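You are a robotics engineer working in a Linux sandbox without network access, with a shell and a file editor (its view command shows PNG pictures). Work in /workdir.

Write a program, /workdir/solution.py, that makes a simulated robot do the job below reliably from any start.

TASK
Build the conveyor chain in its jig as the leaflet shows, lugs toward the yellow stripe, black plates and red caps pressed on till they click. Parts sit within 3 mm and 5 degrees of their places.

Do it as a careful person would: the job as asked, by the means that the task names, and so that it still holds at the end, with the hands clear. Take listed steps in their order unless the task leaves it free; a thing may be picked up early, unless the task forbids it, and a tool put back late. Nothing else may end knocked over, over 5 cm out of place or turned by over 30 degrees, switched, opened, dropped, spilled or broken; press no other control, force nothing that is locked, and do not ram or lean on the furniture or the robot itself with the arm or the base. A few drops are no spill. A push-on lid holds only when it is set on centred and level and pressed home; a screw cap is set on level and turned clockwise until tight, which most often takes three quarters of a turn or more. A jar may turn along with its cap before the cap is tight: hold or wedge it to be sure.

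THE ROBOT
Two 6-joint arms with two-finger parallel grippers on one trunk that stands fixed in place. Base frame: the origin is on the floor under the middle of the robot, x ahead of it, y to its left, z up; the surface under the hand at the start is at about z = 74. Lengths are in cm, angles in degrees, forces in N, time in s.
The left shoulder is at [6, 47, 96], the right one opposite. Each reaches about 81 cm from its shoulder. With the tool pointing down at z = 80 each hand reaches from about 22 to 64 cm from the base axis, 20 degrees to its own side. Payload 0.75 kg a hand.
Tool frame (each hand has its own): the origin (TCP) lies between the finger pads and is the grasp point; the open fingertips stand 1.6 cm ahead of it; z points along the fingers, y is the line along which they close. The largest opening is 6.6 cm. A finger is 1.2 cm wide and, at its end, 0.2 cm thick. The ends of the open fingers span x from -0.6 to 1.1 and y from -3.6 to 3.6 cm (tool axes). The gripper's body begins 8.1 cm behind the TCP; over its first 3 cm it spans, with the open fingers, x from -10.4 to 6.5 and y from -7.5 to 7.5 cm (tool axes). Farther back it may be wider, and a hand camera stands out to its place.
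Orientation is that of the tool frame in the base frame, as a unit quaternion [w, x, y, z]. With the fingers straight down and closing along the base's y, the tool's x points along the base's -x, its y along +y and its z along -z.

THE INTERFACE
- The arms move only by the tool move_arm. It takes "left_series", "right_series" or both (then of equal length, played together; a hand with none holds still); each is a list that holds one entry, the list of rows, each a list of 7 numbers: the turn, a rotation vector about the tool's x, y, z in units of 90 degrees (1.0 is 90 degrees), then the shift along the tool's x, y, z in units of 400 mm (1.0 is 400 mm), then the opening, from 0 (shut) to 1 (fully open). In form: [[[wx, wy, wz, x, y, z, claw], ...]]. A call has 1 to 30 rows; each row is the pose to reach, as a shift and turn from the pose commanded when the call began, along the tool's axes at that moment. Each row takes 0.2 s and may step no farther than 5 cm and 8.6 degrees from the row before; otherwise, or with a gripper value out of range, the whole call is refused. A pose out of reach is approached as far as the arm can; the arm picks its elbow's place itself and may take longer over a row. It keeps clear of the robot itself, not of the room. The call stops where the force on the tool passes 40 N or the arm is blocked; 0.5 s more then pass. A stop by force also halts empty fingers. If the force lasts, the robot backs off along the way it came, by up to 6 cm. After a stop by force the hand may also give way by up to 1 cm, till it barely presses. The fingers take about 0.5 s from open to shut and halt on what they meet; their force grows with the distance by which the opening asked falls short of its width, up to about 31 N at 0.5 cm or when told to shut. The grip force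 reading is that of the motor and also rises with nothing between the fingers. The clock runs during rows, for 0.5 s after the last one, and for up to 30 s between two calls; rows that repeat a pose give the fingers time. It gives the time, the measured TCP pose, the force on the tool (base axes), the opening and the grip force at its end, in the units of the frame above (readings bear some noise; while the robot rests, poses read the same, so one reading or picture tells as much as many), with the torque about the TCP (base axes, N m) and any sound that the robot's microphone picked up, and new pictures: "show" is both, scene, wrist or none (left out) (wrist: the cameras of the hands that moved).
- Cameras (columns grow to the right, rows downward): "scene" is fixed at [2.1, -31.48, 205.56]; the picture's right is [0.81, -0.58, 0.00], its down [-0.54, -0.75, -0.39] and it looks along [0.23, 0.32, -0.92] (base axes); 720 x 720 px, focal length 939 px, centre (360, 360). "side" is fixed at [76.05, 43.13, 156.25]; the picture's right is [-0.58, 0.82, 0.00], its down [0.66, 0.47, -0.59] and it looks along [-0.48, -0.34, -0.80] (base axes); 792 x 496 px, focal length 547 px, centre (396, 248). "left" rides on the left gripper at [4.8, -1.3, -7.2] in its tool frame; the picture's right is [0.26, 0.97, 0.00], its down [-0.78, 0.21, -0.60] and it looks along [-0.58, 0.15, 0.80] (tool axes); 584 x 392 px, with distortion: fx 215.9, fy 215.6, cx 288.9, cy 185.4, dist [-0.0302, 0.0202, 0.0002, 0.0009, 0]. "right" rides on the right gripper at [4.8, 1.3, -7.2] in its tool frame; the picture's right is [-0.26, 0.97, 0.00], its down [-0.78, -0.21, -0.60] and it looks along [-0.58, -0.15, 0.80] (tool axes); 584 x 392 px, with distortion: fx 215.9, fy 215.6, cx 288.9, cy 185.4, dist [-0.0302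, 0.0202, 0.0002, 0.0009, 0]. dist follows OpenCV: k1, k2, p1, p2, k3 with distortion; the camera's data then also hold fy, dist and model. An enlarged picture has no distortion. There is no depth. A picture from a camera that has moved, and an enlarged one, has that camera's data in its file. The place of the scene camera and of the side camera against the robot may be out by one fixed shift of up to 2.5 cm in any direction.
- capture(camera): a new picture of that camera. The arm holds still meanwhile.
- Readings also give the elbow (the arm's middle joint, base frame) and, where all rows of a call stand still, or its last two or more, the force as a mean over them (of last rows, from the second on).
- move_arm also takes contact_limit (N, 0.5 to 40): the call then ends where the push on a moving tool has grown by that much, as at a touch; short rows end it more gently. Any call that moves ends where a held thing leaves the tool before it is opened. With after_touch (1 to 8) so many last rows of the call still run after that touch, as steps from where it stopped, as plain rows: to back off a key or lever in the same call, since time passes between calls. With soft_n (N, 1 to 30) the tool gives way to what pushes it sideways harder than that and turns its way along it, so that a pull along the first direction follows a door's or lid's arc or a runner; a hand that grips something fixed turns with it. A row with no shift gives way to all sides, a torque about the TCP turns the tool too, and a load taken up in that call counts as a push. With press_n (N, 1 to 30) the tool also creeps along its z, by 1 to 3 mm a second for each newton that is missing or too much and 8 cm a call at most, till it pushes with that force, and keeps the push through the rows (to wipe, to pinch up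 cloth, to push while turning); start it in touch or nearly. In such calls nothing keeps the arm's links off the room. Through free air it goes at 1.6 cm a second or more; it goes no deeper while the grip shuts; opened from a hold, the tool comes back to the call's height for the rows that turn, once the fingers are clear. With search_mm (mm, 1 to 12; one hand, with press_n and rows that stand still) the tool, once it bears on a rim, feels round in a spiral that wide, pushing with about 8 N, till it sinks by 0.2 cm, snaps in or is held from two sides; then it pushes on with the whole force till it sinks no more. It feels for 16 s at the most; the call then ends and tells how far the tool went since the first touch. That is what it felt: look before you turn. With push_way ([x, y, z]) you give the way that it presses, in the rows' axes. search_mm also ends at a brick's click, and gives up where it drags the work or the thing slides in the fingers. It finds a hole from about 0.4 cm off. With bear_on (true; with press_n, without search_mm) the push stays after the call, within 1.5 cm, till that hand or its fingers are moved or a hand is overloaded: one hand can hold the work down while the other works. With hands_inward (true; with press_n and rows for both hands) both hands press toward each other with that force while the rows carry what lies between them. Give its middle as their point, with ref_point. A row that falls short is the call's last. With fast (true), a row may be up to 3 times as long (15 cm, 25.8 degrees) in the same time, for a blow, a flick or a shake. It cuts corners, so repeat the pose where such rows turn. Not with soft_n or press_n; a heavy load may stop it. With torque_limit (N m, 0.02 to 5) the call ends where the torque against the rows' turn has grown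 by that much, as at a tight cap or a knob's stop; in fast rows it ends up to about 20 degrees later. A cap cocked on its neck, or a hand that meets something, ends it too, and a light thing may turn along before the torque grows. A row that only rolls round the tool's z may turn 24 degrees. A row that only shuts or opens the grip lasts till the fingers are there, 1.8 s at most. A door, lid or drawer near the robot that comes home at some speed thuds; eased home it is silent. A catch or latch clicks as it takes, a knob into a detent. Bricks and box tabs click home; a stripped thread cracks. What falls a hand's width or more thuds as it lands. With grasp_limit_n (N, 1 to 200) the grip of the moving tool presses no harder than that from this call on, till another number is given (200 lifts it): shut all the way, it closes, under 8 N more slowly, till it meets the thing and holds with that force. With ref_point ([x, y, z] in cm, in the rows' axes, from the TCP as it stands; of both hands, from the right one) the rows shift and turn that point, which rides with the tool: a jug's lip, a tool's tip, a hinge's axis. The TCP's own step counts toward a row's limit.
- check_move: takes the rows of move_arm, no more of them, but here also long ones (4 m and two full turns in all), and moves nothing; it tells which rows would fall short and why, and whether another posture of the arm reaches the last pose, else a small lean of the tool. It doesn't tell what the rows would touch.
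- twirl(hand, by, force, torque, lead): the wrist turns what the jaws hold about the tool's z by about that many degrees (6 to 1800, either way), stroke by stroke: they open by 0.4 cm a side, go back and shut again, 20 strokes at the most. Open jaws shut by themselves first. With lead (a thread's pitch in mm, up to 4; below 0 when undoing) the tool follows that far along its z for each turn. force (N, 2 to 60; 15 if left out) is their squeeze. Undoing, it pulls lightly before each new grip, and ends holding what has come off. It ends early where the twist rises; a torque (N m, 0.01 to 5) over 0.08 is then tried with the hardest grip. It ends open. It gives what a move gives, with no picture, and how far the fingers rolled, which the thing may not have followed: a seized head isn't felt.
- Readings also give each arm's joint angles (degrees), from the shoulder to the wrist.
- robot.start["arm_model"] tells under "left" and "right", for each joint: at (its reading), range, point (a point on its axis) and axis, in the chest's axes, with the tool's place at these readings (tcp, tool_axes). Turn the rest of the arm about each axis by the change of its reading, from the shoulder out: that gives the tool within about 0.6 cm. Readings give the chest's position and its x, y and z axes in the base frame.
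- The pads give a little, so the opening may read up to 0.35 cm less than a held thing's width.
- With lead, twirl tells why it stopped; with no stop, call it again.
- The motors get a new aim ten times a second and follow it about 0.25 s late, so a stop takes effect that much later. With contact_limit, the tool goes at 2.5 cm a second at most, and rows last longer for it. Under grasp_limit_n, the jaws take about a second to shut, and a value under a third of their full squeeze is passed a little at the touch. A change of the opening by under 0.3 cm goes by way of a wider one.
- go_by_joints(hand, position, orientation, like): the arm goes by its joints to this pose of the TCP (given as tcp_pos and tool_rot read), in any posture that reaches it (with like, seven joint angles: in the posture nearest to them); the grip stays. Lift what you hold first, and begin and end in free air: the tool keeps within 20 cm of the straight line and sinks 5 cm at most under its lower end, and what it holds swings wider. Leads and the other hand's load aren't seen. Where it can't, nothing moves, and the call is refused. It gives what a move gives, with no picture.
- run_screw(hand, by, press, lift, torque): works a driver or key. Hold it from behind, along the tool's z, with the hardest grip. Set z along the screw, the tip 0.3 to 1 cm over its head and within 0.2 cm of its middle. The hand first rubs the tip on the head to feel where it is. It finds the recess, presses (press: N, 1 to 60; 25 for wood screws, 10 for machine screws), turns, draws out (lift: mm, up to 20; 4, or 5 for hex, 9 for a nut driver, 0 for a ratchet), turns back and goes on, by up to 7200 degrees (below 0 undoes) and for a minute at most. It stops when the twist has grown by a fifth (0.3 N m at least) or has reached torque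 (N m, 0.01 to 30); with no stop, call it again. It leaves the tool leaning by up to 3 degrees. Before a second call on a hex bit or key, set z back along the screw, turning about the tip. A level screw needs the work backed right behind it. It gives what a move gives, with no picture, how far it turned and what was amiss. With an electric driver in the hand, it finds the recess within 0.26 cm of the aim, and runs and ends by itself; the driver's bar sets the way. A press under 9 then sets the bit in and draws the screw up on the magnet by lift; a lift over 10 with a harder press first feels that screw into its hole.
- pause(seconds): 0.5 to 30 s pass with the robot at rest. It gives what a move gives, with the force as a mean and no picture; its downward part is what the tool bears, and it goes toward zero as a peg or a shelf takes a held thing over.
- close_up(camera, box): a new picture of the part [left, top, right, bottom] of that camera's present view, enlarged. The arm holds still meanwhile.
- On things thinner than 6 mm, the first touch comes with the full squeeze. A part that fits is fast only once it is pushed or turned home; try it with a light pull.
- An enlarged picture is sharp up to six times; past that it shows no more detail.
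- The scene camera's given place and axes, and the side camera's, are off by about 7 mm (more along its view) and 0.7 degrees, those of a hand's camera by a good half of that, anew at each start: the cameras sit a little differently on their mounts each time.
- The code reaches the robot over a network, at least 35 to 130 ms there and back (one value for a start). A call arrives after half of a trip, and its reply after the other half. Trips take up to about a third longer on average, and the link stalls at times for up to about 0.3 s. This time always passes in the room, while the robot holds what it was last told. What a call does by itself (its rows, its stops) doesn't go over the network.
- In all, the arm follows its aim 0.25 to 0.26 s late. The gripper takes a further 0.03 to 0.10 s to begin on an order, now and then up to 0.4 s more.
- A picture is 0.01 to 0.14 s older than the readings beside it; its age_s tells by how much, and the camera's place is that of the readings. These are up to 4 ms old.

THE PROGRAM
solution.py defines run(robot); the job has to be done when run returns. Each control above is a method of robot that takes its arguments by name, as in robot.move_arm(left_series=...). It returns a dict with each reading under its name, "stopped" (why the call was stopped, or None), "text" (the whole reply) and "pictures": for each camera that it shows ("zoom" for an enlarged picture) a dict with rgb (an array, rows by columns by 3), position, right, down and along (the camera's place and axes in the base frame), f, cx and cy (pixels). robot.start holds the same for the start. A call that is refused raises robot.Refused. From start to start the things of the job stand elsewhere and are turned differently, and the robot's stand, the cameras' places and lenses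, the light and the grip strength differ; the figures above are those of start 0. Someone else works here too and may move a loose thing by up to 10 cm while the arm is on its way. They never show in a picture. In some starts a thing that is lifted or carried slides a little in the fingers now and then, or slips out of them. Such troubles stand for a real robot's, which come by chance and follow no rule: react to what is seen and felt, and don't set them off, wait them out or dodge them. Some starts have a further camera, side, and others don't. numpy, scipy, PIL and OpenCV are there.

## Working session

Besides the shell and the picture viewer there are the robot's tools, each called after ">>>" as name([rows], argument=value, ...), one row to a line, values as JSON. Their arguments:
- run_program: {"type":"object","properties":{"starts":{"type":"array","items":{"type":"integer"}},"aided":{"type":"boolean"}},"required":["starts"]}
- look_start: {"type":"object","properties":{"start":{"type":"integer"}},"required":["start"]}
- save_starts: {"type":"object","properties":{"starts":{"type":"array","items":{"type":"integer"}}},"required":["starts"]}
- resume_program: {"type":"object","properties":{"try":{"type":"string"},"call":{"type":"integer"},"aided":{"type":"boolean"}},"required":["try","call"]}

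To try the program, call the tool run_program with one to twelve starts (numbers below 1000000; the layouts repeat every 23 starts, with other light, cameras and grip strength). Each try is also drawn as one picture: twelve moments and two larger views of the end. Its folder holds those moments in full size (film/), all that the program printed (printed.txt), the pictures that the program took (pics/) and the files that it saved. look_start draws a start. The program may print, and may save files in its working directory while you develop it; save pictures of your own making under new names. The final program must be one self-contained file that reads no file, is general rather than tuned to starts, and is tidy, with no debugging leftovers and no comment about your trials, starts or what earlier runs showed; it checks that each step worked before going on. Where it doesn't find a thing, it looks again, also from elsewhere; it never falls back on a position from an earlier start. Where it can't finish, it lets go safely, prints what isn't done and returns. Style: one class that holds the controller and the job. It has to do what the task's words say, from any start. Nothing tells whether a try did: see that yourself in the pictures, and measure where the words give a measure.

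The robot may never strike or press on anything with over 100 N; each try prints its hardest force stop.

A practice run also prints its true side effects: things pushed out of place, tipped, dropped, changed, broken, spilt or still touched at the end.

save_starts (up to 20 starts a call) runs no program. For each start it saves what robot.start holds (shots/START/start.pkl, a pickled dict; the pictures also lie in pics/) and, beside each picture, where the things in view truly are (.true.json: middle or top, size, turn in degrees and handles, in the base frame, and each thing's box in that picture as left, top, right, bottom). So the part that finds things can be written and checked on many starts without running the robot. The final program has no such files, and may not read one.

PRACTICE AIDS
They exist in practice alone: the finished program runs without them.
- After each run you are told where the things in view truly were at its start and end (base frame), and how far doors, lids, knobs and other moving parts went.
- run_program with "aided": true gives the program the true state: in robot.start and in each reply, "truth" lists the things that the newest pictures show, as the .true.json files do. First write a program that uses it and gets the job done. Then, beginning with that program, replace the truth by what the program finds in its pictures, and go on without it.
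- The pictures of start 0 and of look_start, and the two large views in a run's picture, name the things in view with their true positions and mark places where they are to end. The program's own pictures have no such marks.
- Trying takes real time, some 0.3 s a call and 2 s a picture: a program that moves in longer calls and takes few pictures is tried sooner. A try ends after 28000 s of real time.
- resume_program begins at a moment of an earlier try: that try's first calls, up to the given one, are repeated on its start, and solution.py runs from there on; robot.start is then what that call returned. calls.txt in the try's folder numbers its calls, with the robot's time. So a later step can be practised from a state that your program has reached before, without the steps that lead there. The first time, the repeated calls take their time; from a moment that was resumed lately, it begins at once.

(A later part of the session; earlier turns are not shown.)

>>> run_program(starts=[115,116,117,118,119,120,121,122,123,131,134,127], aided=true)

```text
start 115: the program ran to its end; ended at 1140 s after 855 calls; force stops 0; side effects: none; picture: runs/032_start115/film.png
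truly, at the start (base frame, cm): pin link middle [53.6, 12.6, 76.1], turned -33.0 degrees; lug plate middle [35.9, -24.3, 76.4], turned -100.0 degrees; pin link middle [25.2, 14.3, 76.1], turned 56.0 degrees; lug plate middle [43.3, -25.7, 76.4], turned -103.0 degrees; bush link middle [31.3, 41.1, 75.2], turned -93.0 degrees; bush link middle [30.5, 30.4, 75.2], turned -94.0 degrees; white chain roller middle [34.1, -13.8, 74.8], turned -100.0 degrees; white chain roller middle [49.0, 19.2, 74.8], turned -102.0 degrees; white chain roller middle [30.9, -8.3, 74.8], turned 50.0 degrees; white chain roller middle [35.5, 17.4, 74.8], turned 45.0 degrees; white chain roller middle [52.6, -28.6, 74.8], turned -93.0 degrees; white chain roller middle [26.2, -2.1, 74.8], turned 130.0 degrees; red pin cap middle [30.3, 5.8, 74.6], turned -44.0 degrees; red pin cap middle [53.8, -23.6, 74.6], turned -129.0 degrees; red pin cap middle [24.8, -36.3, 74.6], turned -121.0 degrees; red pin cap middle [52.6, -12.0, 74.6], turned -60.0 degrees
truly, at the end (base frame, cm): pin link middle [42.2, -0.4, 77.7], turned 90.0 degrees; lug plate middle [42.7, -0.4, 79.4], turned -90.0 degrees; pin link middle [42.2, 9.8, 77.7], turned -90.0 degrees; lug plate middle [42.7, 9.7, 79.4], turned -90.0 degrees; bush link middle [42.2, 14.8, 77.2], turned 90.0 degrees; bush link middle [42.2, 4.7, 77.2], turned 90.0 degrees; bush link middle [42.2, -5.5, 77.2], turned 90.0 degrees; white chain roller middle [42.2, -3.0, 77.2], turned 168.0 degrees; white chain roller middle [42.2, 17.4, 77.2], turned -114.0 degrees; white chain roller middle [42.2, 2.1, 77.2], turned 118.0 degrees; white chain roller middle [42.2, 12.3, 77.2], turned -145.0 degrees; white chain roller middle [42.2, -8.1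, 77.2], turned -62.0 degrees; white chain roller middle [42.2, 7.2, 77.2], turned -142.0 degrees; red pin cap middle [42.2, 12.3, 79.5], turned 70.0 degrees; red pin cap middle [42.2, 2.1, 79.5], turned -80.0 degrees; red pin cap middle [42.2, -3.0, 79.5], turned 128.0 degrees
built 20 calls 855 sim 1140 real 1803 cpu 103

start 116: the program ran to its end; ended at 1457 s after 942 calls; force stops 0; side effects: none; picture: runs/032_start116/film.png
truly, at the start (base frame, cm): pin link middle [54.2, 48.1, 76.1], turned 52.0 degrees; lug plate middle [56.7, -36.7, 75.0], turned -166.0 degrees; pin link middle [53.7, -7.2, 76.1], turned -32.0 degrees; lug plate middle [38.7, -13.7, 75.0], turned 146.0 degrees; bush link middle [44.4, 47.1, 75.2], turned -72.0 degrees; bush link middle [35.9, 25.3, 75.2], turned -114.0 degrees; bush link middle [36.4, 40.8, 75.2], turned -76.0 degrees; white chain roller middle [58.4, 0.6, 74.8], turned 180.0 degrees; white chain roller middle [45.6, 26.4, 74.8], turned -147.0 degrees; white chain roller middle [28.1, 15.2, 74.8], turned 102.0 degrees; white chain roller middle [37.7, -1.6, 74.8], turned 29.0 degrees; white chain roller middle [56.9, 18.4, 74.8], turned 141.0 degrees; white chain roller middle [56.3, 12.2, 74.8], turned -169.0 degrees; red pin cap middle [51.9, -15.6, 74.6], turned 143.0 degrees; red pin cap middle [47.4, -33.6, 74.6], turned -42.0 degrees; red pin cap middle [35.0, 11.2, 74.6], turned 5.0 degrees
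truly, at the end (base frame, cm): pin link middle [47.2, 9.7, 77.7], turned 90.0 degrees; lug plate middle [47.7, -0.4, 79.4], turned -90.0 degrees; pin link middle [47.2, -0.4, 77.7], turned -90.0 degrees; lug plate middle [47.7, 9.7, 79.4], turned -90.0 degrees; bush link middle [47.2, 14.8, 77.2], turned 89.0 degrees; bush link middle [47.2, -5.5, 77.2], turned 90.0 degrees; bush link middle [47.2, 4.6, 77.2], turned 90.0 degrees; white chain roller middle [47.2, -8.0, 77.2], turned -168.0 degrees; white chain roller middle [47.2, 17.3, 77.2], turned 124.0 degrees; white chain roller middle [47.2, 12.3, 77.2], turned -106.0 degrees; white chain roller middle [47.2, -3.0, 77.2], turned 40.0 degrees; white chain roller middle [47.1, 7.2, 77.2], turned 114.0 degrees; white chain roller middle [47.1, 2.1, 77.2], turned -178.0 degrees; red pin cap middle [47.2, 7.2, 79.5], turned 115.0 degrees; red pin cap middle [47.2, -3.0, 79.5], turned 111.0 degrees; red pin cap middle [47.2, 12.3, 79.5], turned 36.0 degrees
Recovering: the bush link has slid in the fingers.
built 20 calls 942 sim 1457 real 2201 cpu 218

start 117: the program ran to its end; ended at 1392 s after 992 calls; force stops 1, the hardest at 40 N; side effects: none; picture: runs/032_start117/film.png
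truly, at the start (base frame, cm): pin link middle [54.3, 5.6, 76.1], turned -150.0 degrees; lug plate middle [46.2, -18.5, 75.4], turned 32.0 degrees; pin link middle [34.6, 13.9, 76.1], turned -75.0 degrees; lug plate middle [30.4, -9.3, 75.0], turned 2.0 degrees; bush link middle [36.1, 49.2, 75.2], turned -91.0 degrees; bush link middle [35.4, 39.5, 75.2], turned -122.0 degrees; bush link middle [28.2, 46.8, 75.2], turned -67.0 degrees; white chain roller middle [35.8, 1.1, 74.8], turned 161.0 degrees; white chain roller middle [26.1, 13.8, 74.8], turned -144.0 degrees; white chain roller middle [32.9, -25.6, 74.8], turned 37.0 degrees; white chain roller middle [23.8, 26.1, 74.8], turned -81.0 degrees; white chain roller middle [26.1, 19.4, 74.8], turned 144.0 degrees; white chain roller middle [62.0, -23.4, 74.8], turned 86.0 degrees; red pin cap middle [40.5, -30.3, 74.6], turned 157.0 degrees; red pin cap middle [26.0, -0.3, 74.6], turned -45.0 degrees; red pin cap middle [50.4, 0.1, 74.6], turned -152.0 degrees
truly, at the end (base frame, cm): pin link middle [42.2, 4.6, 77.7], turned -90.0 degrees; lug plate middle [42.7, 4.6, 79.4], turned -90.0 degrees; pin link middle [42.2, 14.7, 77.7], turned 90.0 degrees; lug plate middle [42.7, 14.7, 79.4], turned -90.0 degrees; bush link middle [42.2, 19.8, 77.2], turned -90.0 degrees; bush link middle [42.2, -0.5, 77.2], turned 90.0 degrees; bush link middle [42.2, 9.6, 77.2], turned 90.0 degrees; white chain roller middle [42.2, 7.1, 77.2], turned 170.0 degrees; white chain roller middle [42.2, 22.4, 77.2], turned -94.0 degrees; white chain roller middle [42.2, 2.0, 77.2], turned -136.0 degrees; white chain roller middle [42.2, 12.2, 77.2], turned 104.0 degrees; white chain roller middle [42.2, 17.3, 77.2], turned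 -148.0 degrees; white chain roller middle [42.2, -3.0, 77.2], turned 119.0 degrees; red pin cap middle [42.2, 7.1, 79.5], turned -95.0 degrees; red pin cap middle [42.2, 17.3, 79.5], turned -89.0 degrees; red pin cap middle [42.2, 12.2, 79.5], turned -120.0 degrees
Recovering: the roller was not made out in the fingers.
Recovering: the right arm stopped: stopped in row 1 (right hand): the force on the tool passed its limit at 40 N (the readings are from after the stop); the commanded pose is now the measured one.
built 20 calls 992 sim 1392 real 2246 cpu 154

start 118: the program ran to its end; ended at 1143 s after 770 calls; force stops 0; side effects: none; picture: runs/032_start118/film.png
truly, at the start (base frame, cm): pin link middle [56.7, 9.9, 76.1], turned -137.0 degrees; lug plate middle [72.3, -22.3, 75.0], turned -66.0 degrees; pin link middle [31.2, -21.0, 76.1], turned 85.0 degrees; lug plate middle [55.6, -26.5, 76.4], turned -86.0 degrees; bush link middle [36.3, 45.7, 75.2], turned -103.0 degrees; bush link middle [38.6, 32.8, 75.2], turned -81.0 degrees; bush link middle [30.6, 30.5, 75.2], turned -56.0 degrees; white chain roller middle [35.1, 10.5, 74.8], turned 49.0 degrees; white chain roller middle [39.8, -0.5, 74.8], turned 117.0 degrees; white chain roller middle [32.0, -1.3, 74.8], turned -8.0 degrees; white chain roller middle [57.7, 20.2, 74.8], turned 44.0 degrees; white chain roller middle [39.8, -19.3, 74.8], turned 74.0 degrees; white chain roller middle [29.2, 8.7, 74.8], turned 174.0 degrees; red pin cap middle [37.8, -30.7, 74.6], turned -89.0 degrees; red pin cap middle [31.8, -5.7, 74.6], turned 72.0 degrees; red pin cap middle [43.7, -39.7, 74.6], turned 108.0 degrees
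truly, at the end (base frame, cm): pin link middle [47.2, 9.7, 77.7], turned -90.0 degrees; lug plate middle [47.7, -0.5, 79.4], turned -90.0 degrees; pin link middle [47.2, -0.4, 77.7], turned -90.0 degrees; lug plate middle [47.7, 9.7, 79.4], turned -90.0 degrees; bush link middle [47.2, 14.8, 77.2], turned 90.0 degrees; bush link middle [47.2, 4.6, 77.2], turned 90.0 degrees; bush link middle [47.2, -5.5, 77.2], turned 90.0 degrees; white chain roller middle [47.2, 17.3, 77.2], turned 79.0 degrees; white chain roller middle [47.2, -3.0, 77.2], turned 107.0 degrees; white chain roller middle [47.2, 2.1, 77.2], turned 23.0 degrees; white chain roller middle [47.2, 7.2, 77.2], turned 15.0 degrees; white chain roller middle [47.2, -8.1, 77.2], turned -34.0 degrees; white chain roller middle [47.1, 12.3, 77.2], turned -155.0 degrees; red pin cap middle [47.2, 2.1, 79.5], turned 62.0 degrees; red pin cap middle [47.2, 12.3, 79.5], turned 83.0 degrees; red pin cap middle [47.2, -3.0, 79.5], turned -21.0 degrees
built 20 calls 770 sim 1143 real 1686 cpu 151

start 119: the program ran to its end; ended at 1382 s after 912 calls; force stops 0; side effects: none; picture: runs/032_start119/film.png
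truly, at the start (base frame, cm): pin link middle [39.0, 10.6, 76.1], turned -120.0 degrees; lug plate middle [35.0, -16.3, 75.2], turned -56.0 degrees; pin link middle [56.1, -11.1, 76.1], turned -176.0 degrees; lug plate middle [46.3, -22.0, 76.4], turned -84.0 degrees; bush link middle [39.3, 42.4, 75.2], turned -91.0 degrees; bush link middle [38.5, 25.0, 75.2], turned -82.0 degrees; bush link middle [33.3, 34.8, 75.2], turned -94.0 degrees; white chain roller middle [40.8, -3.2, 74.8], turned 152.0 degrees; white chain roller middle [45.3, -34.3, 74.8], turned 155.0 degrees; white chain roller middle [31.4, -1.7, 74.8], turned -20.0 degrees; white chain roller middle [36.0, -35.6, 74.8], turned -163.0 degrees; white chain roller middle [33.2, 19.7, 74.8], turned 39.0 degrees; white chain roller middle [61.6, -30.9, 74.8], turned 36.0 degrees; red pin cap middle [40.4, -35.7, 74.6], turned -17.0 degrees; red pin cap middle [26.4, -27.3, 74.6], turned 45.0 degrees; red pin cap middle [39.6, 2.4, 74.6], turned -39.0 degrees
truly, at the end (base frame, cm): pin link middle [47.2, 9.7, 77.7], turned -90.0 degrees; lug plate middle [47.7, 9.7, 79.4], turned -90.0 degrees; pin link middle [47.2, -0.4, 77.7], turned 90.0 degrees; lug plate middle [47.7, -0.4, 79.4], turned -90.0 degrees; bush link middle [47.2, 14.8, 77.2], turned 90.0 degrees; bush link middle [47.2, -5.5, 77.2], turned 90.0 degrees; bush link middle [47.2, 4.7, 77.2], turned 90.0 degrees; white chain roller middle [47.2, 7.2, 77.2], turned -176.0 degrees; white chain roller middle [47.2, 2.1, 77.2], turned 104.0 degrees; white chain roller middle [47.2, 12.3, 77.2], turned 14.0 degrees; white chain roller middle [47.2, -3.0, 77.2], turned 88.0 degrees; white chain roller middle [47.2, 17.3, 77.2],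 turned -117.0 degrees; white chain roller middle [47.2, -8.0, 77.2], turned 66.0 degrees; red pin cap middle [47.2, -3.0, 79.5], turned -91.0 degrees; red pin cap middle [47.2, 2.1, 79.5], turned -141.0 degrees; red pin cap middle [47.2, 12.3, 79.5], turned 78.0 degrees
Recovering: the pin link was not made out in the fingers.
Recovering: the pin link slipped out of the fingers.
built 20 calls 912 sim 1382 real 2126 cpu 255

start 120: the program ran to its end; ended at 1039 s after 786 calls; force stops 0; side effects: none; picture: runs/032_start120/film.png
truly, at the start (base frame, cm): pin link middle [29.5, 25.0, 76.1], turned -94.0 degrees; lug plate middle [45.1, -24.8, 76.4], turned -77.0 degrees; pin link middle [24.0, 24.4, 76.1], turned -93.0 degrees; lug plate middle [30.8, -21.8, 75.0], turned -87.0 degrees; bush link middle [35.1, 51.7, 75.2], turned -74.0 degrees; bush link middle [30.6, 39.3, 75.2], turned -89.0 degrees; bush link middle [26.2, 43.6, 75.2], turned -87.0 degrees; white chain roller middle [30.7, -0.9, 74.8], turned -123.0 degrees; white chain roller middle [50.6, 6.0, 74.8], turned -72.0 degrees; white chain roller middle [34.6, 6.8, 74.8], turned 167.0 degrees; white chain roller middle [56.1, 16.2, 74.8], turned 31.0 degrees; white chain roller middle [51.4, -8.9, 74.8], turned -129.0 degrees; white chain roller middle [42.1, -13.4, 74.8], turned 77.0 degrees; red pin cap middle [53.0, -1.7, 74.6], turned 36.0 degrees; red pin cap middle [29.6, 6.8, 74.6], turned 50.0 degrees; red pin cap middle [23.0, -6.4, 74.6], turned 149.0 degrees
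truly, at the end (base frame, cm): pin link middle [42.2, 14.8, 77.7], turned 90.0 degrees; lug plate middle [42.7, 4.6, 79.4], turned -90.0 degrees; pin link middle [42.2, 4.6, 77.7], turned 90.0 degrees; lug plate middle [42.7, 14.7, 79.4], turned -90.0 degrees; bush link middle [42.2, 19.8, 77.2], turned -90.0 degrees; bush link middle [42.2, 9.7, 77.2], turned 90.0 degrees; bush link middle [42.2, -0.5, 77.2], turned 90.0 degrees; white chain roller middle [42.1, 12.2, 77.2], turned -104.0 degrees; white chain roller middle [42.1, 7.1, 77.2], turned -58.0 degrees; white chain roller middle [42.2, 22.3, 77.2], turned -22.0 degrees; white chain roller middle [42.2, 17.3, 77.2], turned -76.0 degrees; white chain roller middle [42.2, -3.1, 77.2], turned -116.0 degrees; white chain roller middle [42.1, 2.0, 77.2], turned 150.0 degrees; red pin cap middle [42.2, 2.0, 79.5], turned 8.0 degrees; red pin cap middle [42.2, 17.3, 79.5], turned 162.0 degrees; red pin cap middle [42.2, 7.1, 79.5], turned -79.0 degrees
built 20 calls 786 sim 1039 real 1654 cpu 118

start 121: the program ran to its end; ended at 1239 s after 822 calls; force stops 0; side effects: none; picture: runs/032_start121/film.png
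truly, at the start (base frame, cm): pin link middle [67.1, 45.0, 76.1], turned -152.0 degrees; lug plate middle [46.9, -20.2, 76.4], turned -75.0 degrees; pin link middle [30.4, 25.0, 76.1], turned -41.0 degrees; lug plate middle [60.0, -15.6, 75.3], turned -152.0 degrees; bush link middle [40.5, 52.7, 75.2], turned -126.0 degrees; bush link middle [39.6, 28.0, 75.2], turned -110.0 degrees; bush link middle [31.2, 39.6, 75.2], turned -107.0 degrees; white chain roller middle [33.8, -9.8, 74.8], turned -158.0 degrees; white chain roller middle [53.5, -29.5, 74.8], turned 52.0 degrees; white chain roller middle [60.3, -8.3, 74.8], turned 118.0 degrees; white chain roller middle [40.8, -6.8, 74.8], turned 76.0 degrees; white chain roller middle [59.3, 2.3, 74.8], turned 160.0 degrees; white chain roller middle [34.3, 12.3, 74.8], turned -66.0 degrees; red pin cap middle [28.1, -13.1, 74.6], turned -108.0 degrees; red pin cap middle [30.5, -25.7, 74.6], turned 60.0 degrees; red pin cap middle [53.4, -9.4, 74.6], turned -30.0 degrees
truly, at the end (base frame, cm): pin link middle [47.2, 4.6, 77.7], turned -90.0 degrees; lug plate middle [47.7, 14.7, 79.4], turned -90.0 degrees; pin link middle [47.2, 14.7, 77.7], turned 90.0 degrees; lug plate middle [47.7, 4.6, 79.4], turned -90.0 degrees; bush link middle [47.2, 19.8, 77.2], turned -90.0 degrees; bush link middle [47.2, -0.5, 77.2], turned 90.0 degrees; bush link middle [47.2, 9.6, 77.2], turned 90.0 degrees; white chain roller middle [47.2, 17.3, 77.2], turned 168.0 degrees; white chain roller middle [47.2, 2.0, 77.2], turned 139.0 degrees; white chain roller middle [47.1, 7.1, 77.2], turned 125.0 degrees; white chain roller middle [47.2, 12.2, 77.2], turned 147.0 degrees; white chain roller middle [47.2, -3.1, 77.2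], turned -157.0 degrees; white chain roller middle [47.2, 22.4, 77.2], turned -64.0 degrees; red pin cap middle [47.2, 12.2, 79.5], turned 2.0 degrees; red pin cap middle [47.2, 2.0, 79.5], turned -92.0 degrees; red pin cap middle [47.2, 7.1, 79.5], turned 15.0 degrees
Recovering: the roller was lost from sight.
built 20 calls 822 sim 1239 real 1968 cpu 221

start 122: the program ran to its end; ended at 1076 s after 801 calls; force stops 0; side effects: none; picture: runs/032_start122/film.png
truly, at the start (base frame, cm): pin link middle [30.3, 14.5, 76.1], turned 58.0 degrees; lug plate middle [41.7, -23.2, 76.4], turned -86.0 degrees; pin link middle [55.1, 2.2, 76.1], turned 111.0 degrees; lug plate middle [48.4, -13.1, 75.0], turned -21.0 degrees; bush link middle [31.7, 50.4, 75.2], turned -116.0 degrees; bush link middle [33.4, 40.7, 75.2], turned -102.0 degrees; bush link middle [24.5, 28.0, 75.2], turned -73.0 degrees; white chain roller middle [26.3, -8.9, 74.8], turned -173.0 degrees; white chain roller middle [34.0, 0.3, 74.8], turned 39.0 degrees; white chain roller middle [55.1, 10.1, 74.8], turned -110.0 degrees; white chain roller middle [51.2, 25.8, 74.8], turned -23.0 degrees; white chain roller middle [36.0, -5.1, 74.8], turned -76.0 degrees; white chain roller middle [28.5, -3.2, 74.8], turned 64.0 degrees; red pin cap middle [24.1, -32.8, 74.6], turned -17.0 degrees; red pin cap middle [49.1, 6.7, 74.6], turned 84.0 degrees; red pin cap middle [49.5, 0.4, 74.6], turned 36.0 degrees
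truly, at the end (base frame, cm): pin link middle [42.2, 14.7, 77.7], turned -90.0 degrees; lug plate middle [42.7, 14.7, 79.4], turned -90.0 degrees; pin link middle [42.2, 4.6, 77.7], turned 90.0 degrees; lug plate middle [42.7, 4.6, 79.4], turned -90.0 degrees; bush link middle [42.2, 19.8, 77.2], turned -90.0 degrees; bush link middle [42.2, 9.7, 77.2], turned 90.0 degrees; bush link middle [42.2, -0.5, 77.2], turned 90.0 degrees; white chain roller middle [42.2, -3.1, 77.2], turned 75.0 degrees; white chain roller middle [42.2, 17.3, 77.2], turned 131.0 degrees; white chain roller middle [42.2, 7.1, 77.2], turned -81.0 degrees; white chain roller middle [42.2, 22.4, 77.2], turned 167.0 degrees; white chain roller middle [42.2, 2.0, 77.2], turned -26.0 degrees; white chain roller middle [42.1, 12.2, 77.2], turned 93.0 degrees; red pin cap middle [42.2, 2.0, 79.5], turned 172.0 degrees; red pin cap middle [42.2, 17.3, 79.5], turned 105.0 degrees; red pin cap middle [42.2, 12.2, 79.4], turned 119.0 degrees
built 20 calls 801 sim 1076 real 1619 cpu 113

start 123: the program ran to its end; ended at 1291 s after 855 calls; force stops 0; side effects: none; picture: runs/032_start123/film.png
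truly, at the start (base frame, cm): pin link middle [48.5, 53.6, 76.1], turned 47.0 degrees; lug plate middle [34.6, -20.5, 75.4], turned 66.0 degrees; pin link middle [52.4, 4.2, 76.1], turned 137.0 degrees; lug plate middle [44.8, -17.3, 76.4], turned -74.0 degrees; bush link middle [31.1, 49.4, 75.2], turned -97.0 degrees; bush link middle [23.8, 26.6, 75.2], turned -104.0 degrees; bush link middle [32.9, 36.7, 75.2], turned -91.0 degrees; white chain roller middle [33.2, 16.6, 74.8], turned -144.0 degrees; white chain roller middle [32.1, 9.3, 74.8], turned -55.0 degrees; white chain roller middle [33.9, 0.3, 74.8], turned -122.0 degrees; white chain roller middle [28.0, -11.8, 74.8], turned -66.0 degrees; white chain roller middle [61.4, -16.6, 74.8], turned -97.0 degrees; white chain roller middle [51.0, -7.9, 74.8], turned 83.0 degrees; red pin cap middle [53.8, -29.9, 74.6], turned 9.0 degrees; red pin cap middle [54.0, -18.3, 74.6], turned 141.0 degrees; red pin cap middle [26.6, 18.4, 74.6], turned -161.0 degrees
truly, at the end (base frame, cm): pin link middle [42.2, 14.7, 77.7], turned -90.0 degrees; lug plate middle [42.7, 4.6, 79.4], turned -90.0 degrees; pin link middle [42.2, 4.6, 77.7], turned 90.0 degrees; lug plate middle [42.7, 14.7, 79.4], turned -90.0 degrees; bush link middle [42.2, 19.8, 77.2], turned -90.0 degrees; bush link middle [42.2, -0.5, 77.2], turned 90.0 degrees; bush link middle [42.2, 9.6, 77.2], turned 90.0 degrees; white chain roller middle [42.2, 22.4, 77.2], turned -133.0 degrees; white chain roller middle [42.1, 17.3, 77.2], turned 56.0 degrees; white chain roller middle [42.2, 12.2, 77.2], turned -111.0 degrees; white chain roller middle [42.2, 7.1, 77.2], turned 4.0 degrees; white chain roller middle [42.2, -3.1, 77.2], turned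 -125.0 degrees; white chain roller middle [42.2, 2.0, 77.2], turned 95.0 degrees; red pin cap middle [42.2, 2.0, 79.5], turned 76.0 degrees; red pin cap middle [42.2, 12.2, 79.5], turned 134.0 degrees; red pin cap middle [42.2, 17.3, 79.5], turned 91.0 degrees
built 20 calls 855 sim 1291 real 1953 cpu 186

start 131: the program ran to its end; ended at 1061 s after 751 calls; force stops 0; side effects: none; picture: runs/032_start131/film.png
truly, at the start (base frame, cm): pin link middle [27.7, 5.6, 76.1], turned -32.0 degrees; lug plate middle [43.6, -18.5, 75.4], turned -5.0 degrees; pin link middle [50.8, 20.6, 76.1], turned 84.0 degrees; lug plate middle [54.7, -16.0, 76.4], turned -83.0 degrees; bush link middle [32.3, 52.1, 75.2], turned -82.0 degrees; bush link middle [24.9, 24.1, 75.2], turned -117.0 degrees; bush link middle [30.8, 36.4, 75.2], turned -88.0 degrees; white chain roller middle [34.7, 15.4, 74.8], turned 141.0 degrees; white chain roller middle [35.8, -17.7, 74.8], turned -29.0 degrees; white chain roller middle [48.6, 4.6, 74.8], turned -91.0 degrees; white chain roller middle [31.9, 27.4, 74.8], turned 140.0 degrees; white chain roller middle [43.9, -31.1, 74.8], turned 70.0 degrees; white chain roller middle [33.9, -32.7, 74.8], turned 0.0 degrees; red pin cap middle [30.9, -7.3, 74.6], turned 140.0 degrees; red pin cap middle [30.7, -1.3, 74.6], turned -96.0 degrees; red pin cap middle [48.6, 13.4, 74.6], turned -10.0 degrees
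truly, at the end (base frame, cm): pin link middle [42.2, 4.6, 77.7], turned 90.0 degrees; lug plate middle [42.7, 14.8, 79.4], turned -90.0 degrees; pin link middle [42.2, 14.8, 77.7], turned -90.0 degrees; lug plate middle [42.7, 4.6, 79.4], turned -90.0 degrees; bush link middle [42.2, 19.8, 77.2], turned -91.0 degrees; bush link middle [42.2, -0.5, 77.2], turned 90.0 degrees; bush link middle [42.2, 9.7, 77.2], turned 90.0 degrees; white chain roller middle [42.2, 17.3, 77.2], turned 11.0 degrees; white chain roller middle [42.2, 7.2, 77.2], turned 63.0 degrees; white chain roller middle [42.1, 12.2, 77.2], turned -60.0 degrees; white chain roller middle [42.2, 22.4, 77.2], turned -130.0 degrees; white chain roller middle [42.2, 2.0, 77.2], turned -158.0 degrees; white chain roller middle [42.2, -3.1, 77.2], turned -106.0 degrees; red pin cap middle [42.2, 7.1, 79.5], turned -170.0 degrees; red pin cap middle [42.2, 12.2, 79.5], turned -86.0 degrees; red pin cap middle [42.2, 17.3, 79.5], turned -99.0 degrees
Recovering: the fingers did not get down to the black plate.
built 20 calls 751 sim 1061 real 1715 cpu 179

start 134: the program ran to its end; ended at 1260 s after 845 calls; force stops 0; side effects: none; picture: runs/032_start134/film.png
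truly, at the start (base frame, cm): pin link middle [29.7, 25.8, 76.1], turned -126.0 degrees; lug plate middle [54.3, -24.2, 76.4], turned -89.0 degrees; pin link middle [33.8, -1.7, 76.1], turned 120.0 degrees; lug plate middle [61.8, -24.1, 76.4], turned -92.0 degrees; bush link middle [37.0, 41.7, 75.2], turned -94.0 degrees; bush link middle [37.0, 24.0, 75.2], turned -97.0 degrees; bush link middle [28.2, 35.3, 75.2], turned -86.0 degrees; white chain roller middle [42.3, -19.2, 74.8], turned 88.0 degrees; white chain roller middle [57.4, 10.8, 74.8], turned 105.0 degrees; white chain roller middle [27.0, -9.1, 74.8], turned -58.0 degrees; white chain roller middle [55.6, -6.4, 74.8], turned 67.0 degrees; white chain roller middle [34.7, 11.4, 74.8], turned 171.0 degrees; white chain roller middle [39.1, -31.1, 74.8], turned 46.0 degrees; red pin cap middle [29.0, 8.1, 74.6], turned -153.0 degrees; red pin cap middle [28.1, 1.3, 74.6], turned 86.0 degrees; red pin cap middle [35.8, -22.0, 74.6], turned 82.0 degrees
truly, at the end (base frame, cm): pin link middle [47.2, 9.7, 77.7], turned 90.0 degrees; lug plate middle [47.7, 9.7, 79.4], turned -91.0 degrees; pin link middle [47.2, -0.4, 77.7], turned 90.0 degrees; lug plate middle [47.7, -0.4, 79.4], turned -90.0 degrees; bush link middle [47.2, 14.8, 77.2], turned 90.0 degrees; bush link middle [47.2, -5.5, 77.2], turned 90.0 degrees; bush link middle [47.2, 4.7, 77.2], turned 90.0 degrees; white chain roller middle [47.1, 2.1, 77.2], turned 180.0 degrees; white chain roller middle [47.2, 12.3, 77.2], turned 135.0 degrees; white chain roller middle [47.2, 7.2, 77.2], turned 6.0 degrees; white chain roller middle [47.2, -8.1, 77.2], turned 34.0 degrees; white chain roller middle [47.3, 17.3, 77.2], turned -81.0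 degrees; white chain roller middle [47.2, -3.0, 77.2], turned -51.0 degrees; red pin cap middle [47.2, 12.3, 79.5], turned -4.0 degrees; red pin cap middle [47.2, 7.2, 79.5], turned 75.0 degrees; red pin cap middle [47.2, 2.1, 79.5], turned 169.0 degrees
Recovering: the black plate has slid in the fingers.
Recovering: the black plate slipped out of the fingers.
built 20 calls 845 sim 1260 real 1893 cpu 188

start 127: the program ran to its end; ended at 1159 s after 801 calls; force stops 0; side effects: none; picture: runs/032_start127/film.png
truly, at the start (base frame, cm): pin link middle [24.8, 37.4, 76.1], turned -19.0 degrees; lug plate middle [40.2, -13.1, 75.2], turned 22.0 degrees; pin link middle [29.4, -5.0, 76.1], turned -30.0 degrees; lug plate middle [49.7, -19.4, 76.4], turned -93.0 degrees; bush link middle [34.3, 51.3, 75.2], turned -98.0 degrees; bush link middle [31.8, 29.1, 75.2], turned -76.0 degrees; bush link middle [25.8, 46.1, 75.2], turned -105.0 degrees; white chain roller middle [53.5, 6.8, 74.8], turned -52.0 degrees; white chain roller middle [49.7, 15.1, 74.8], turned -108.0 degrees; white chain roller middle [30.9, 4.8, 74.8], turned -42.0 degrees; white chain roller middle [66.2, -14.2, 74.8], turned 23.0 degrees; white chain roller middle [32.9, 13.8, 74.8], turned -22.0 degrees; white chain roller middle [33.0, -16.6, 74.8], turned 5.0 degrees; red pin cap middle [29.3, -30.1, 74.6], turned 166.0 degrees; red pin cap middle [41.8, -31.3, 74.6], turned -169.0 degrees; red pin cap middle [48.3, 1.1, 74.6], turned -104.0 degrees
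truly, at the end (base frame, cm): pin link middle [42.2, 4.6, 77.7], turned 90.0 degrees; lug plate middle [42.7, 14.7, 79.4], turned -90.0 degrees; pin link middle [42.2, 14.7, 77.7], turned 90.0 degrees; lug plate middle [42.7, 4.6, 79.4], turned -90.0 degrees; bush link middle [42.2, 19.8, 77.2], turned -90.0 degrees; bush link middle [42.2, -0.5, 77.2], turned 90.0 degrees; bush link middle [42.2, 9.6, 77.2], turned 90.0 degrees; white chain roller middle [42.1, 7.1, 77.2], turned 0.0 degrees; white chain roller middle [42.2, 17.3, 77.2], turned -155.0 degrees; white chain roller middle [42.2, 12.2, 77.2], turned -31.0 degrees; white chain roller middle [42.2, -3.1, 77.2], turned -5.0 degrees; white chain roller middle [42.2, 22.4, 77.2], turned 8.0 degrees; white chain roller middle [42.1, 2.0, 77.2], turned -86.0 degrees; red pin cap middle [42.2, 7.1, 79.5], turned -65.0 degrees; red pin cap middle [42.2, 2.0, 79.5], turned -58.0 degrees; red pin cap middle [42.2, 17.3, 79.4], turned -51.0 degrees
built 20 calls 801 sim 1159 real 1775 cpu 173
```

```bash
cd /workdir; cp -r src keep/src032; ./sq 032; grep -c " w 0 0 " runs/032_*/log.txt | grep -v ":0"
```

```text
start115: [2363242] {758 tamp [0.03 0.11 0.33]} 
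start116: [2363242] | P1 r89>(12) l110 ok | B4 l262(6) !284:B has slid in fingers! seat0.09 seat0.07 r294 ok | R5 l520>(10) r541 ok | K2 l609>(14) l629 ok | K4 l674>(17) r694 ok 
start117: [2363242] | R3 l410 !450:R was not made out in fingers! ok | R4 r457 seat0.53 | L3 r692(12) ok {757 tamp [0.02 0.01 0.09]} l769 778:pop ok {812 tamp [0.25 0.58 0.33]} l812 {820 found (41.76 18.92 79.00 y-159.1 t0.2)} l820 ok {905 tamp [0.05 0.07 0.01]} | C3 r911 !920:force on tool passed its limit at ! r923 ok 
start118: [2363242] | K4 l514(15) ok | L3 r595>(23) r617 ok 
start119: [2363242] | P3 r123 !142:P was not made out in fingers! !145:P slipped out of fingers! ok r219 ok | R2 l440 l446 seat0.51 | C2 l815 r820 ok 
start120: [2363242] | K0 l487 l490 ok 
start121: [2363242] | R0 l253 !258:R was lost from sight! l260 {270 found (40.73 12.99 73.97 y136.4 t0.1)} l270 ok | R5 l443>(12) r464 ok | L3 r645 r649 ok | C3 r749 seat0.30 {783 shows} {785 tamp [0.04 0.02 0.22]} 
start122: [2363242] | P3 r128>(11) l148 ok | C2 l709 732:pop ok 
start123: [2363242] | K4 l598(14) ok 
start127: [2363242] | R4 r428 seat0.55 | K4 l564(24) ok | C1 l681 705:pop ok 
start131: [2363242] | K4 l511(19) !519:fingers did not get down to K! l521(19) ok 
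start134: [2363242] | K2 l501 !516:K has slid in fingers! !519:K slipped out of fingers! {530 found (56.16 26.41 74.03 y12.8 t4.0)} l530 ok | K4 l570>(26) r590 ok 
```

```bash
cd /workdir; grep -h "REPLY\|PUSH\|ENTRY\|SEATED\|NOTE\|TROUBLE\|PLAN\|MORE" runs/032_start117/log.txt | awk -F'[][]' '$2>=722' | cut -c1-150
```

```text
[742] MORE 0.09
[744] ENTRY cap [1] 3.7 0 h=3.07 <0.3 0.0 -0.0 | 0.02 -0.12 0.27> 
[746] PUSH 5 h=2.87 
[748] PUSH 9 h=2.84 
[750] PUSH 12 h=2.83 
[755] SEATED cap [1] 0.85 112 
[757] NOTE tamp [0.02 0.01 0.09]
[769] PLAN cap [1] left cost 0.4 (41.75 18.97 78.89 y-111.0 t0.0) tool (41.75 18.97 80.69 y-171.0 t0.0) w 1.5 3.1 True (41.75 18.95 78.80 y-90.6 t0.0)
[778] REPLY None {'heard': 'pop'}
[797] MORE 0.03
[799] ENTRY cap [1] 3.7 0 h=3.12 <-10.8 -1.4 -7.8 | -0.02 -0.13 0.32> 
[801] PUSH 5 h=2.93 
[803] PUSH 9 h=2.91 
[805] PUSH 12 h=2.95 
[810] SEATED cap [1] 0.77 111 
[812] NOTE tamp [0.25 0.58 0.33]
[812] PLAN cap [1] left cost 1.0 (41.16 18.71 79.13 y-168.6 t39.1) tool (41.94 19.11 80.84 y-166.5 t23.4) w 1.5 3.1 True (41.75 18.95 78.80 y-90.6 t0.
[820] NOTE found (41.76 18.92 79.00 y-159.1 t0.2)
[820] PLAN cap [1] left cost 0.4 (41.76 18.92 79.00 y-159.1 t0.0) tool (41.76 18.92 80.80 y-79.1 t0.0) w 1.5 3.1 True (41.75 18.95 78.80 y-90.6 t0.0)
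[851] ENTRY cap [1] 3.7 0 h=3.28 <-0.1 -0.3 0.0 | -0.05 -0.08 0.48> 
[852] REPLY None {'heard': 'snap'}
[853] PUSH 5 h=2.83 click
[858] SEATED cap [1] 0.80 111 click
[858] PLAN cap [2] left cost 2.9 (49.68 1.69 74.00 y-0.0 t0.0) tool (49.29 1.83 75.88 y160.0 t16.0) w 1.5 3.1 True (41.69 13.87 78.80 y-90.6 t0.0)
[890] MORE 0.25
[892] ENTRY cap [2] 3.7 0 h=3.01 <-0.9 -0.2 0.1 | -0.06 -0.19 0.21> 
[894] PUSH 5 h=2.89 
[896] PUSH 9 h=2.82 
[898] PUSH 12 h=2.83 
[903] SEATED cap [2] 0.82 109 
[905] NOTE tamp [0.05 0.07 0.01]
[909] REPLY None {'heard': 'snap'}
[911] PLAN cap [3] right cost 1.9 (25.03 -24.09 73.97 y0.3 t6.7) tool (25.46 -23.98 75.89 y-1.0 t18.3) w 1.5 3.1 True (41.64 8.79 78.80 y-90.6 t0.0)
[920] REPLY stopped in row 1 (right hand): the force on the tool passed its limit at 40 N (the readings are from after the stop); the commanded pose i
[920] TROUBLE the right arm stopped: stopped in row 1 (right hand): the force on the tool passed its limit at 40 N (the readings are from after the st
[923] PLAN cap [3] right cost 1.9 (39.48 -28.43 74.00 y0.0 t0.0) tool (39.38 -27.81 75.87 y100.0 t24.0) w 1.5 3.1 True (41.64 8.79 78.80 y-90.6 t0.0)
[952] ENTRY cap [3] 3.7 0 h=3.31 <-0.3 0.2 -0.2 | 0.06 -0.10 0.51> 
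[954] PUSH 5 h=2.92 
[955] REPLY None {'heard': 'snap'}
[956] PUSH 9 h=2.84 click
[961] SEATED cap [3] 0.89 104 click
[961] PLAN cap [4] right cost 1.4 (25.13 -24.23 74.02 y0.3 t7.0) tool (25.35 -24.09 75.92 y179.2 t11.1) w 1.5 3.1 True (41.59 3.71 78.80 y-90.6 t0.0)
[982] ENTRY cap [4] 3.7 0 h=3.08 <0.3 0.1 0.0 | 0.04 -0.03 0.28> 
[984] PUSH 5 h=2.91 
[985] REPLY None {'heard': 'snap'}
[986] PUSH 9 h=2.84 click
[991] SEATED cap [4] 0.86 111 click
```

```bash
cd /workdir; grep "pop" runs/02[4-7]_*/log.txt runs/03[02]_*/log.txt | cut -c1-120; grep -h "heard" runs/02[4-7]_*/log.txt runs/03[02]_*/log.txt | sed -E 's/.*heard.: //' | sort | uniq -c; W=170 ./lg 032:122 728 742 'fit|miss' | cut -c1-170;  W=170 ./lg 032:117 740 751 'fit|miss' | cut -c1-170
```

```text
runs/026_start41/log.txt:[772] REPLY None {'heard': 'pop'}
runs/030_start59/log.txt:[810] REPLY None {'heard': 'pop'}
runs/030_start76/log.txt:[809] REPLY None {'heard': 'pop'}
runs/032_start117/log.txt:[778] REPLY None {'heard': 'pop'}
runs/032_start122/log.txt:[732] REPLY None {'heard': 'pop'}
runs/032_start127/log.txt:[705] REPLY None {'heard': 'pop'}
      6 'pop'}
      5 'snap', 'stops so far': '1, the hardest at 40 N'}
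    311 'snap'}
      1 'thud', 'stops so far': '1, the hardest at 40 N'}
      2 'thud'}
[728] l bear<enter<insert 3 (40.39 11.09 80.87 y18.5 t15.2) lag [-0. 0.5 0.8 -0.2 -0.4 -0.2] F [1.7, -1.6, 3.7] w 1.41
[729] ENTRY cap [2] 3.7 0 h=3.19 <-0.4 -0.3 0.2 | -0.06 -0.05 0.39> 
[730] REPLY None {'heard': 'snap'}
[730] l move<press_home<insert 2 (40.43 11.05 80.53 y18.9 t15.3) lag [-0. 1. 0.9 -0.7 -0.4 -0. ] F [1.3, -0.1, 8.7] w 1.41
[731] PUSH 5 h=2.85 click
[732] REPLY None {'heard': 'pop'}
[732] l move<leave<insert 1 (40.43 11.04 80.54 y18.9 t15.2) lag [ 0.1 -0.6 0.4 0.1 -0.7 -0.1] F [-0.1, -0.2, 1.3] w 1.41
[733] REPLY None {'heard': 'snap'}
[733] l set_opening<let_go<leave 1 (40.44 10.99 80.58 y18.9 t15.3) lag [ 0.1 -0.5 0.4 0. -0.5 -0. ] F [-1.4, 1.1, -0.4] w 2.3
[734] l move<leave<insert 3 (40.41 10.91 84.21 y18.7 t15.0) lag [ 0. -1.4 0.1 0.2 -0.3 -0.3] F [1.0, -0.6, -4.0] w 2.3
[735] l set_opening<check_seat<step 1 (40.42 10.90 84.27 y18.8 t15.0) lag [ 0. -1.4 0.3 0.2 -0.6 -0.2] F [1.0, -0.6, -2.9] w 6.58
[736] SEATED cap [2] 0.90 112 click
[736] 
[736] PLAN cap [3] right cost 2.0 (31.92 -31.53 74.25 y-0.1 t6.4) tool (31.84 -30.71 76.04 y101.0 t30.1) w 1.5 3.1 True (41.00 6.13 78.80 y-89.9 t0.0)
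[737] l swing<park<travel 10 (31.73 39.76 98.45 y0.1 t1.3) lag [ 0.3 -0.2 0.3 0.3 0.2 0.3] F [4.1, -1.0, 0.4] w 6.58
[738] r swing<travel<approach 15 (31.94 -30.67 83.23 y100.6 t29.5) lag [ 0.1 0.7 0.4 -0.3 -0. 0.1] F [0.3, 0.2, 1.7] w 1.73
[739] r set_opening<approach<advance 1 (31.92 -30.69 83.13 y100.6 t29.6) lag [ 0.1 0.6 0.4 -0.3 0. 0.1] F [0.7, 0.3, 0.9] w 6.59
[741] r land<settle<reach_down 8 (32.02 -30.79 77.98 y100.5 t29.2) lag [ 0.2 0.5 0.9 -0.7 -0.5 0.3] F [0.1, 1.9, 2.2] w 6.59
[742] r land<settle<reach_down 7 (31.88 -31.07 77.69 y101.0 t29.6) lag [ 0.3 0.5 0.7 -0.6 -0.1 0.5] F [1.1, 1.4, 0.9] w 6.59
[740] l land<enter<insert 9 (41.83 19.25 81.44 y-110.7 t8.2) lag [ 0.2 0.5 0.3 0.1 -0.2 -0.1] F [-2.2, 2.3, 3.9] w 1.41
[741] l bear<enter<insert 3 (41.87 19.21 81.39 y-110.7 t8.4) lag [ 0.1 0.7 0.4 0.7 0.1 -0.3] F [0.8, -1.4, 6.8] w 1.41
[742] MORE 0.09
[743] l rub<enter<insert 28 (41.77 19.07 80.86 y-110.7 t8.4) lag [ 0.4 0.2 0.2 0.7 0.9 -0.2] F [2.4, -3.1, 1.4] w 1.41
[744] ENTRY cap [1] 3.7 0 h=3.07 <0.3 0.0 -0.0 | 0.02 -0.12 0.27> 
[745] l move<press_home<insert 2 (41.89 19.10 80.68 y-110.7 t8.5) lag [ 0. 0.7 0.9 0.7 0. -0.1] F [3.4, -4.0, 10.6] w 1.41
[746] PUSH 5 h=2.87 
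[747] l move<press_home<insert 4 (41.91 19.06 80.63 y-110.9 t8.3) lag [ 0.2 0.9 1. 0.9 -0.1 0.1] F [0.1, -1.3, 10.2] w 1.41
[748] PUSH 9 h=2.84 
[749] l move<press_home<insert 5 (41.86 19.05 80.63 y-111.2 t8.0) lag [0.4 0.8 1.1 1. 0.1 0.2] F [4.3, -4.1, 9.6] w 1.41
[750] PUSH 12 h=2.83 
[751] l move<leave<insert 2 (41.86 19.04 80.65 y-111.2 t8.2) lag [ 0.1 -0.8 0.4 0.4 -0.1 -0.3] F [4.4, -3.6, -1.2] w 1.41
```

```bash
cd /workdir; W=190 ./lg 032:117 911 924 'fit' | cut -c1-190; grep -h -A1 "land<tamp" runs/02[4-7]_*/log.txt runs/03[02]_*/log.txt | grep miss
```

```text
[911] l set_opening<tamp<check_seat 1 (41.72 13.76 85.28 y-168.3 t14.8) lag [ 0.1 -1.3 -0.4 -0. 0.3 0.5] F [1.8, -1.4, -3.0] w 6.59
[911] PLAN cap [3] right cost 1.9 (25.03 -24.09 73.97 y0.3 t6.7) tool (25.46 -23.98 75.89 y-1.0 t18.3) w 1.5 3.1 True (41.64 8.79 78.80 y-90.6 t0.0)
[912] l swing<park<travel 23 (31.73 40.07 98.22 y0.3 t1.2) lag [-0.3 -0.5 0.1 0.4 0.3 -0.7] F [4.0, -1.3, -0.1] w 6.59
[913] r swing<travel<approach 7 (25.42 -23.59 83.39 y-0.9 t17.9) lag [-0.3 0.9 0.9 -0.4 -0.9 -0.4] F [0.3, 0.8, 1.5] w 6.59
[915] r land<settle<reach_down 8 (25.44 -23.82 77.88 y-1.0 t18.3) lag [-0.1 0.6 0.5 -0.7 -0.4 0.5] F [1.1, 1.5, 2.2] w 6.59
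[915] miss <-0.4 0.2 -0.2 | 0.12 -0.14 -0.16> elbow 111
[917] r set_opening<reach_down<pick 1 (25.45 -23.93 77.76 y-1.2 t18.2) lag [-0. 0.4 0.4 -0.4 -0.2 0.2] F [2.2, 1.8, 2.2] w 3.1
[918] r land<settle<reach_down 6 (25.66 -24.00 77.27 y-1.4 t18.5) lag [ 0.1 0.6 0.5 -0.6 -0.3 0.5] F [0.6, 0.5, 1.9] w 3.1
[918] miss <-0.2 0.3 0.0 | -0.09 -0.00 -0.07> elbow 110
[919] r land<reach_down<pick 9 (25.57 -24.10 75.98 y-1.7 t18.9) lag [ 0.1 0.5 0.6 -0.6 -0.6 0.3] F [1.3, 0.7, 2.1] w 3.1
[919] miss <0.1 -0.1 0.2 | 0.00 0.01 -0.05> elbow 110
[920] REPLY stopped in row 1 (right hand): the force on the tool passed its limit at 40 N (the readings are from after the stop); the commanded pose is now the measured one {'stopped in row 
[920] r set_opening<pick<advance 1 (25.53 -24.26 76.01 y-1.6 t18.8) lag [ 0.2 0.7 0.3 -0.3 -0.5 0.3] F [-1.5, -1.3, -0.1] w 1.58
[920] TROUBLE the right arm stopped: stopped in row 1 (right hand): the force on the tool passed its limit at 40 N (the readings are from after the stop); the commanded pose is now the measu
[921] r set_opening<recover<step 1 (25.54 -24.25 76.01 y-1.6 t18.8) lag [-0. -0. 0. 0. -0. -0.] F [-2.5, -2.0, 1.8] w 2.09
[922] r free<recover<step 3 (25.39 -24.37 77.93 y-1.7 t19.4) lag [-0. -1.1 0. -0.2 0.4 0.3] F [1.3, 0.8, -3.7] w 2.09
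[923] r free<recover<step 3 (25.25 -24.55 80.45 y-1.9 t19.7) lag [ 0. -1. -0.3 -0.2 0.2 0.3] F [-0.3, 1.7, -4.0] w 2.09
[923] PLAN cap [3] right cost 1.9 (39.48 -28.43 74.00 y0.0 t0.0) tool (39.38 -27.81 75.87 y100.0 t24.0) w 1.5 3.1 True (41.64 8.79 78.80 y-90.6 t0.0)
[924] r swing<travel<approach 17 (39.42 -27.62 82.80 y99.9 t23.8) lag [-0.2 0.1 0.7 -0.3 -0.1 -0. ] F [2.1, 0.4, 1.7] w 2.09
[2541]   miss <-0.1 0.3 0.0 | -0.05 0.02 -0.34> elbow 77
[782]   miss <-0.4 0.3 0.1 | -0.17 -0.09 -0.29> elbow 33
[809]   miss <-0.1 0.3 -0.0 | -0.10 -0.12 -0.37> elbow 64
[799]   miss <0.0 0.3 0.1 | -0.07 0.13 -0.37> elbow 63
[820]   miss <-0.3 0.3 -0.2 | -0.05 -0.15 -0.38> elbow 41
[750]   miss <-0.4 0.5 -0.4 | -0.10 -0.12 -0.37> elbow 41
[790]   miss <-0.1 0.3 0.2 | -0.24 0.03 -0.25> elbow 74
[762]   miss <0.0 -0.1 0.0 | 0.06 -0.04 -0.28> elbow 71
[762]   miss <0.0 0.1 -0.2 | -0.06 0.15 -0.25> elbow 81
[909]   miss <0.0 0.3 0.1 | -0.05 0.09 -0.20> elbow 80
[791]   miss <-0.4 0.1 -0.2 | -0.08 -0.08 -0.38> elbow 35
```

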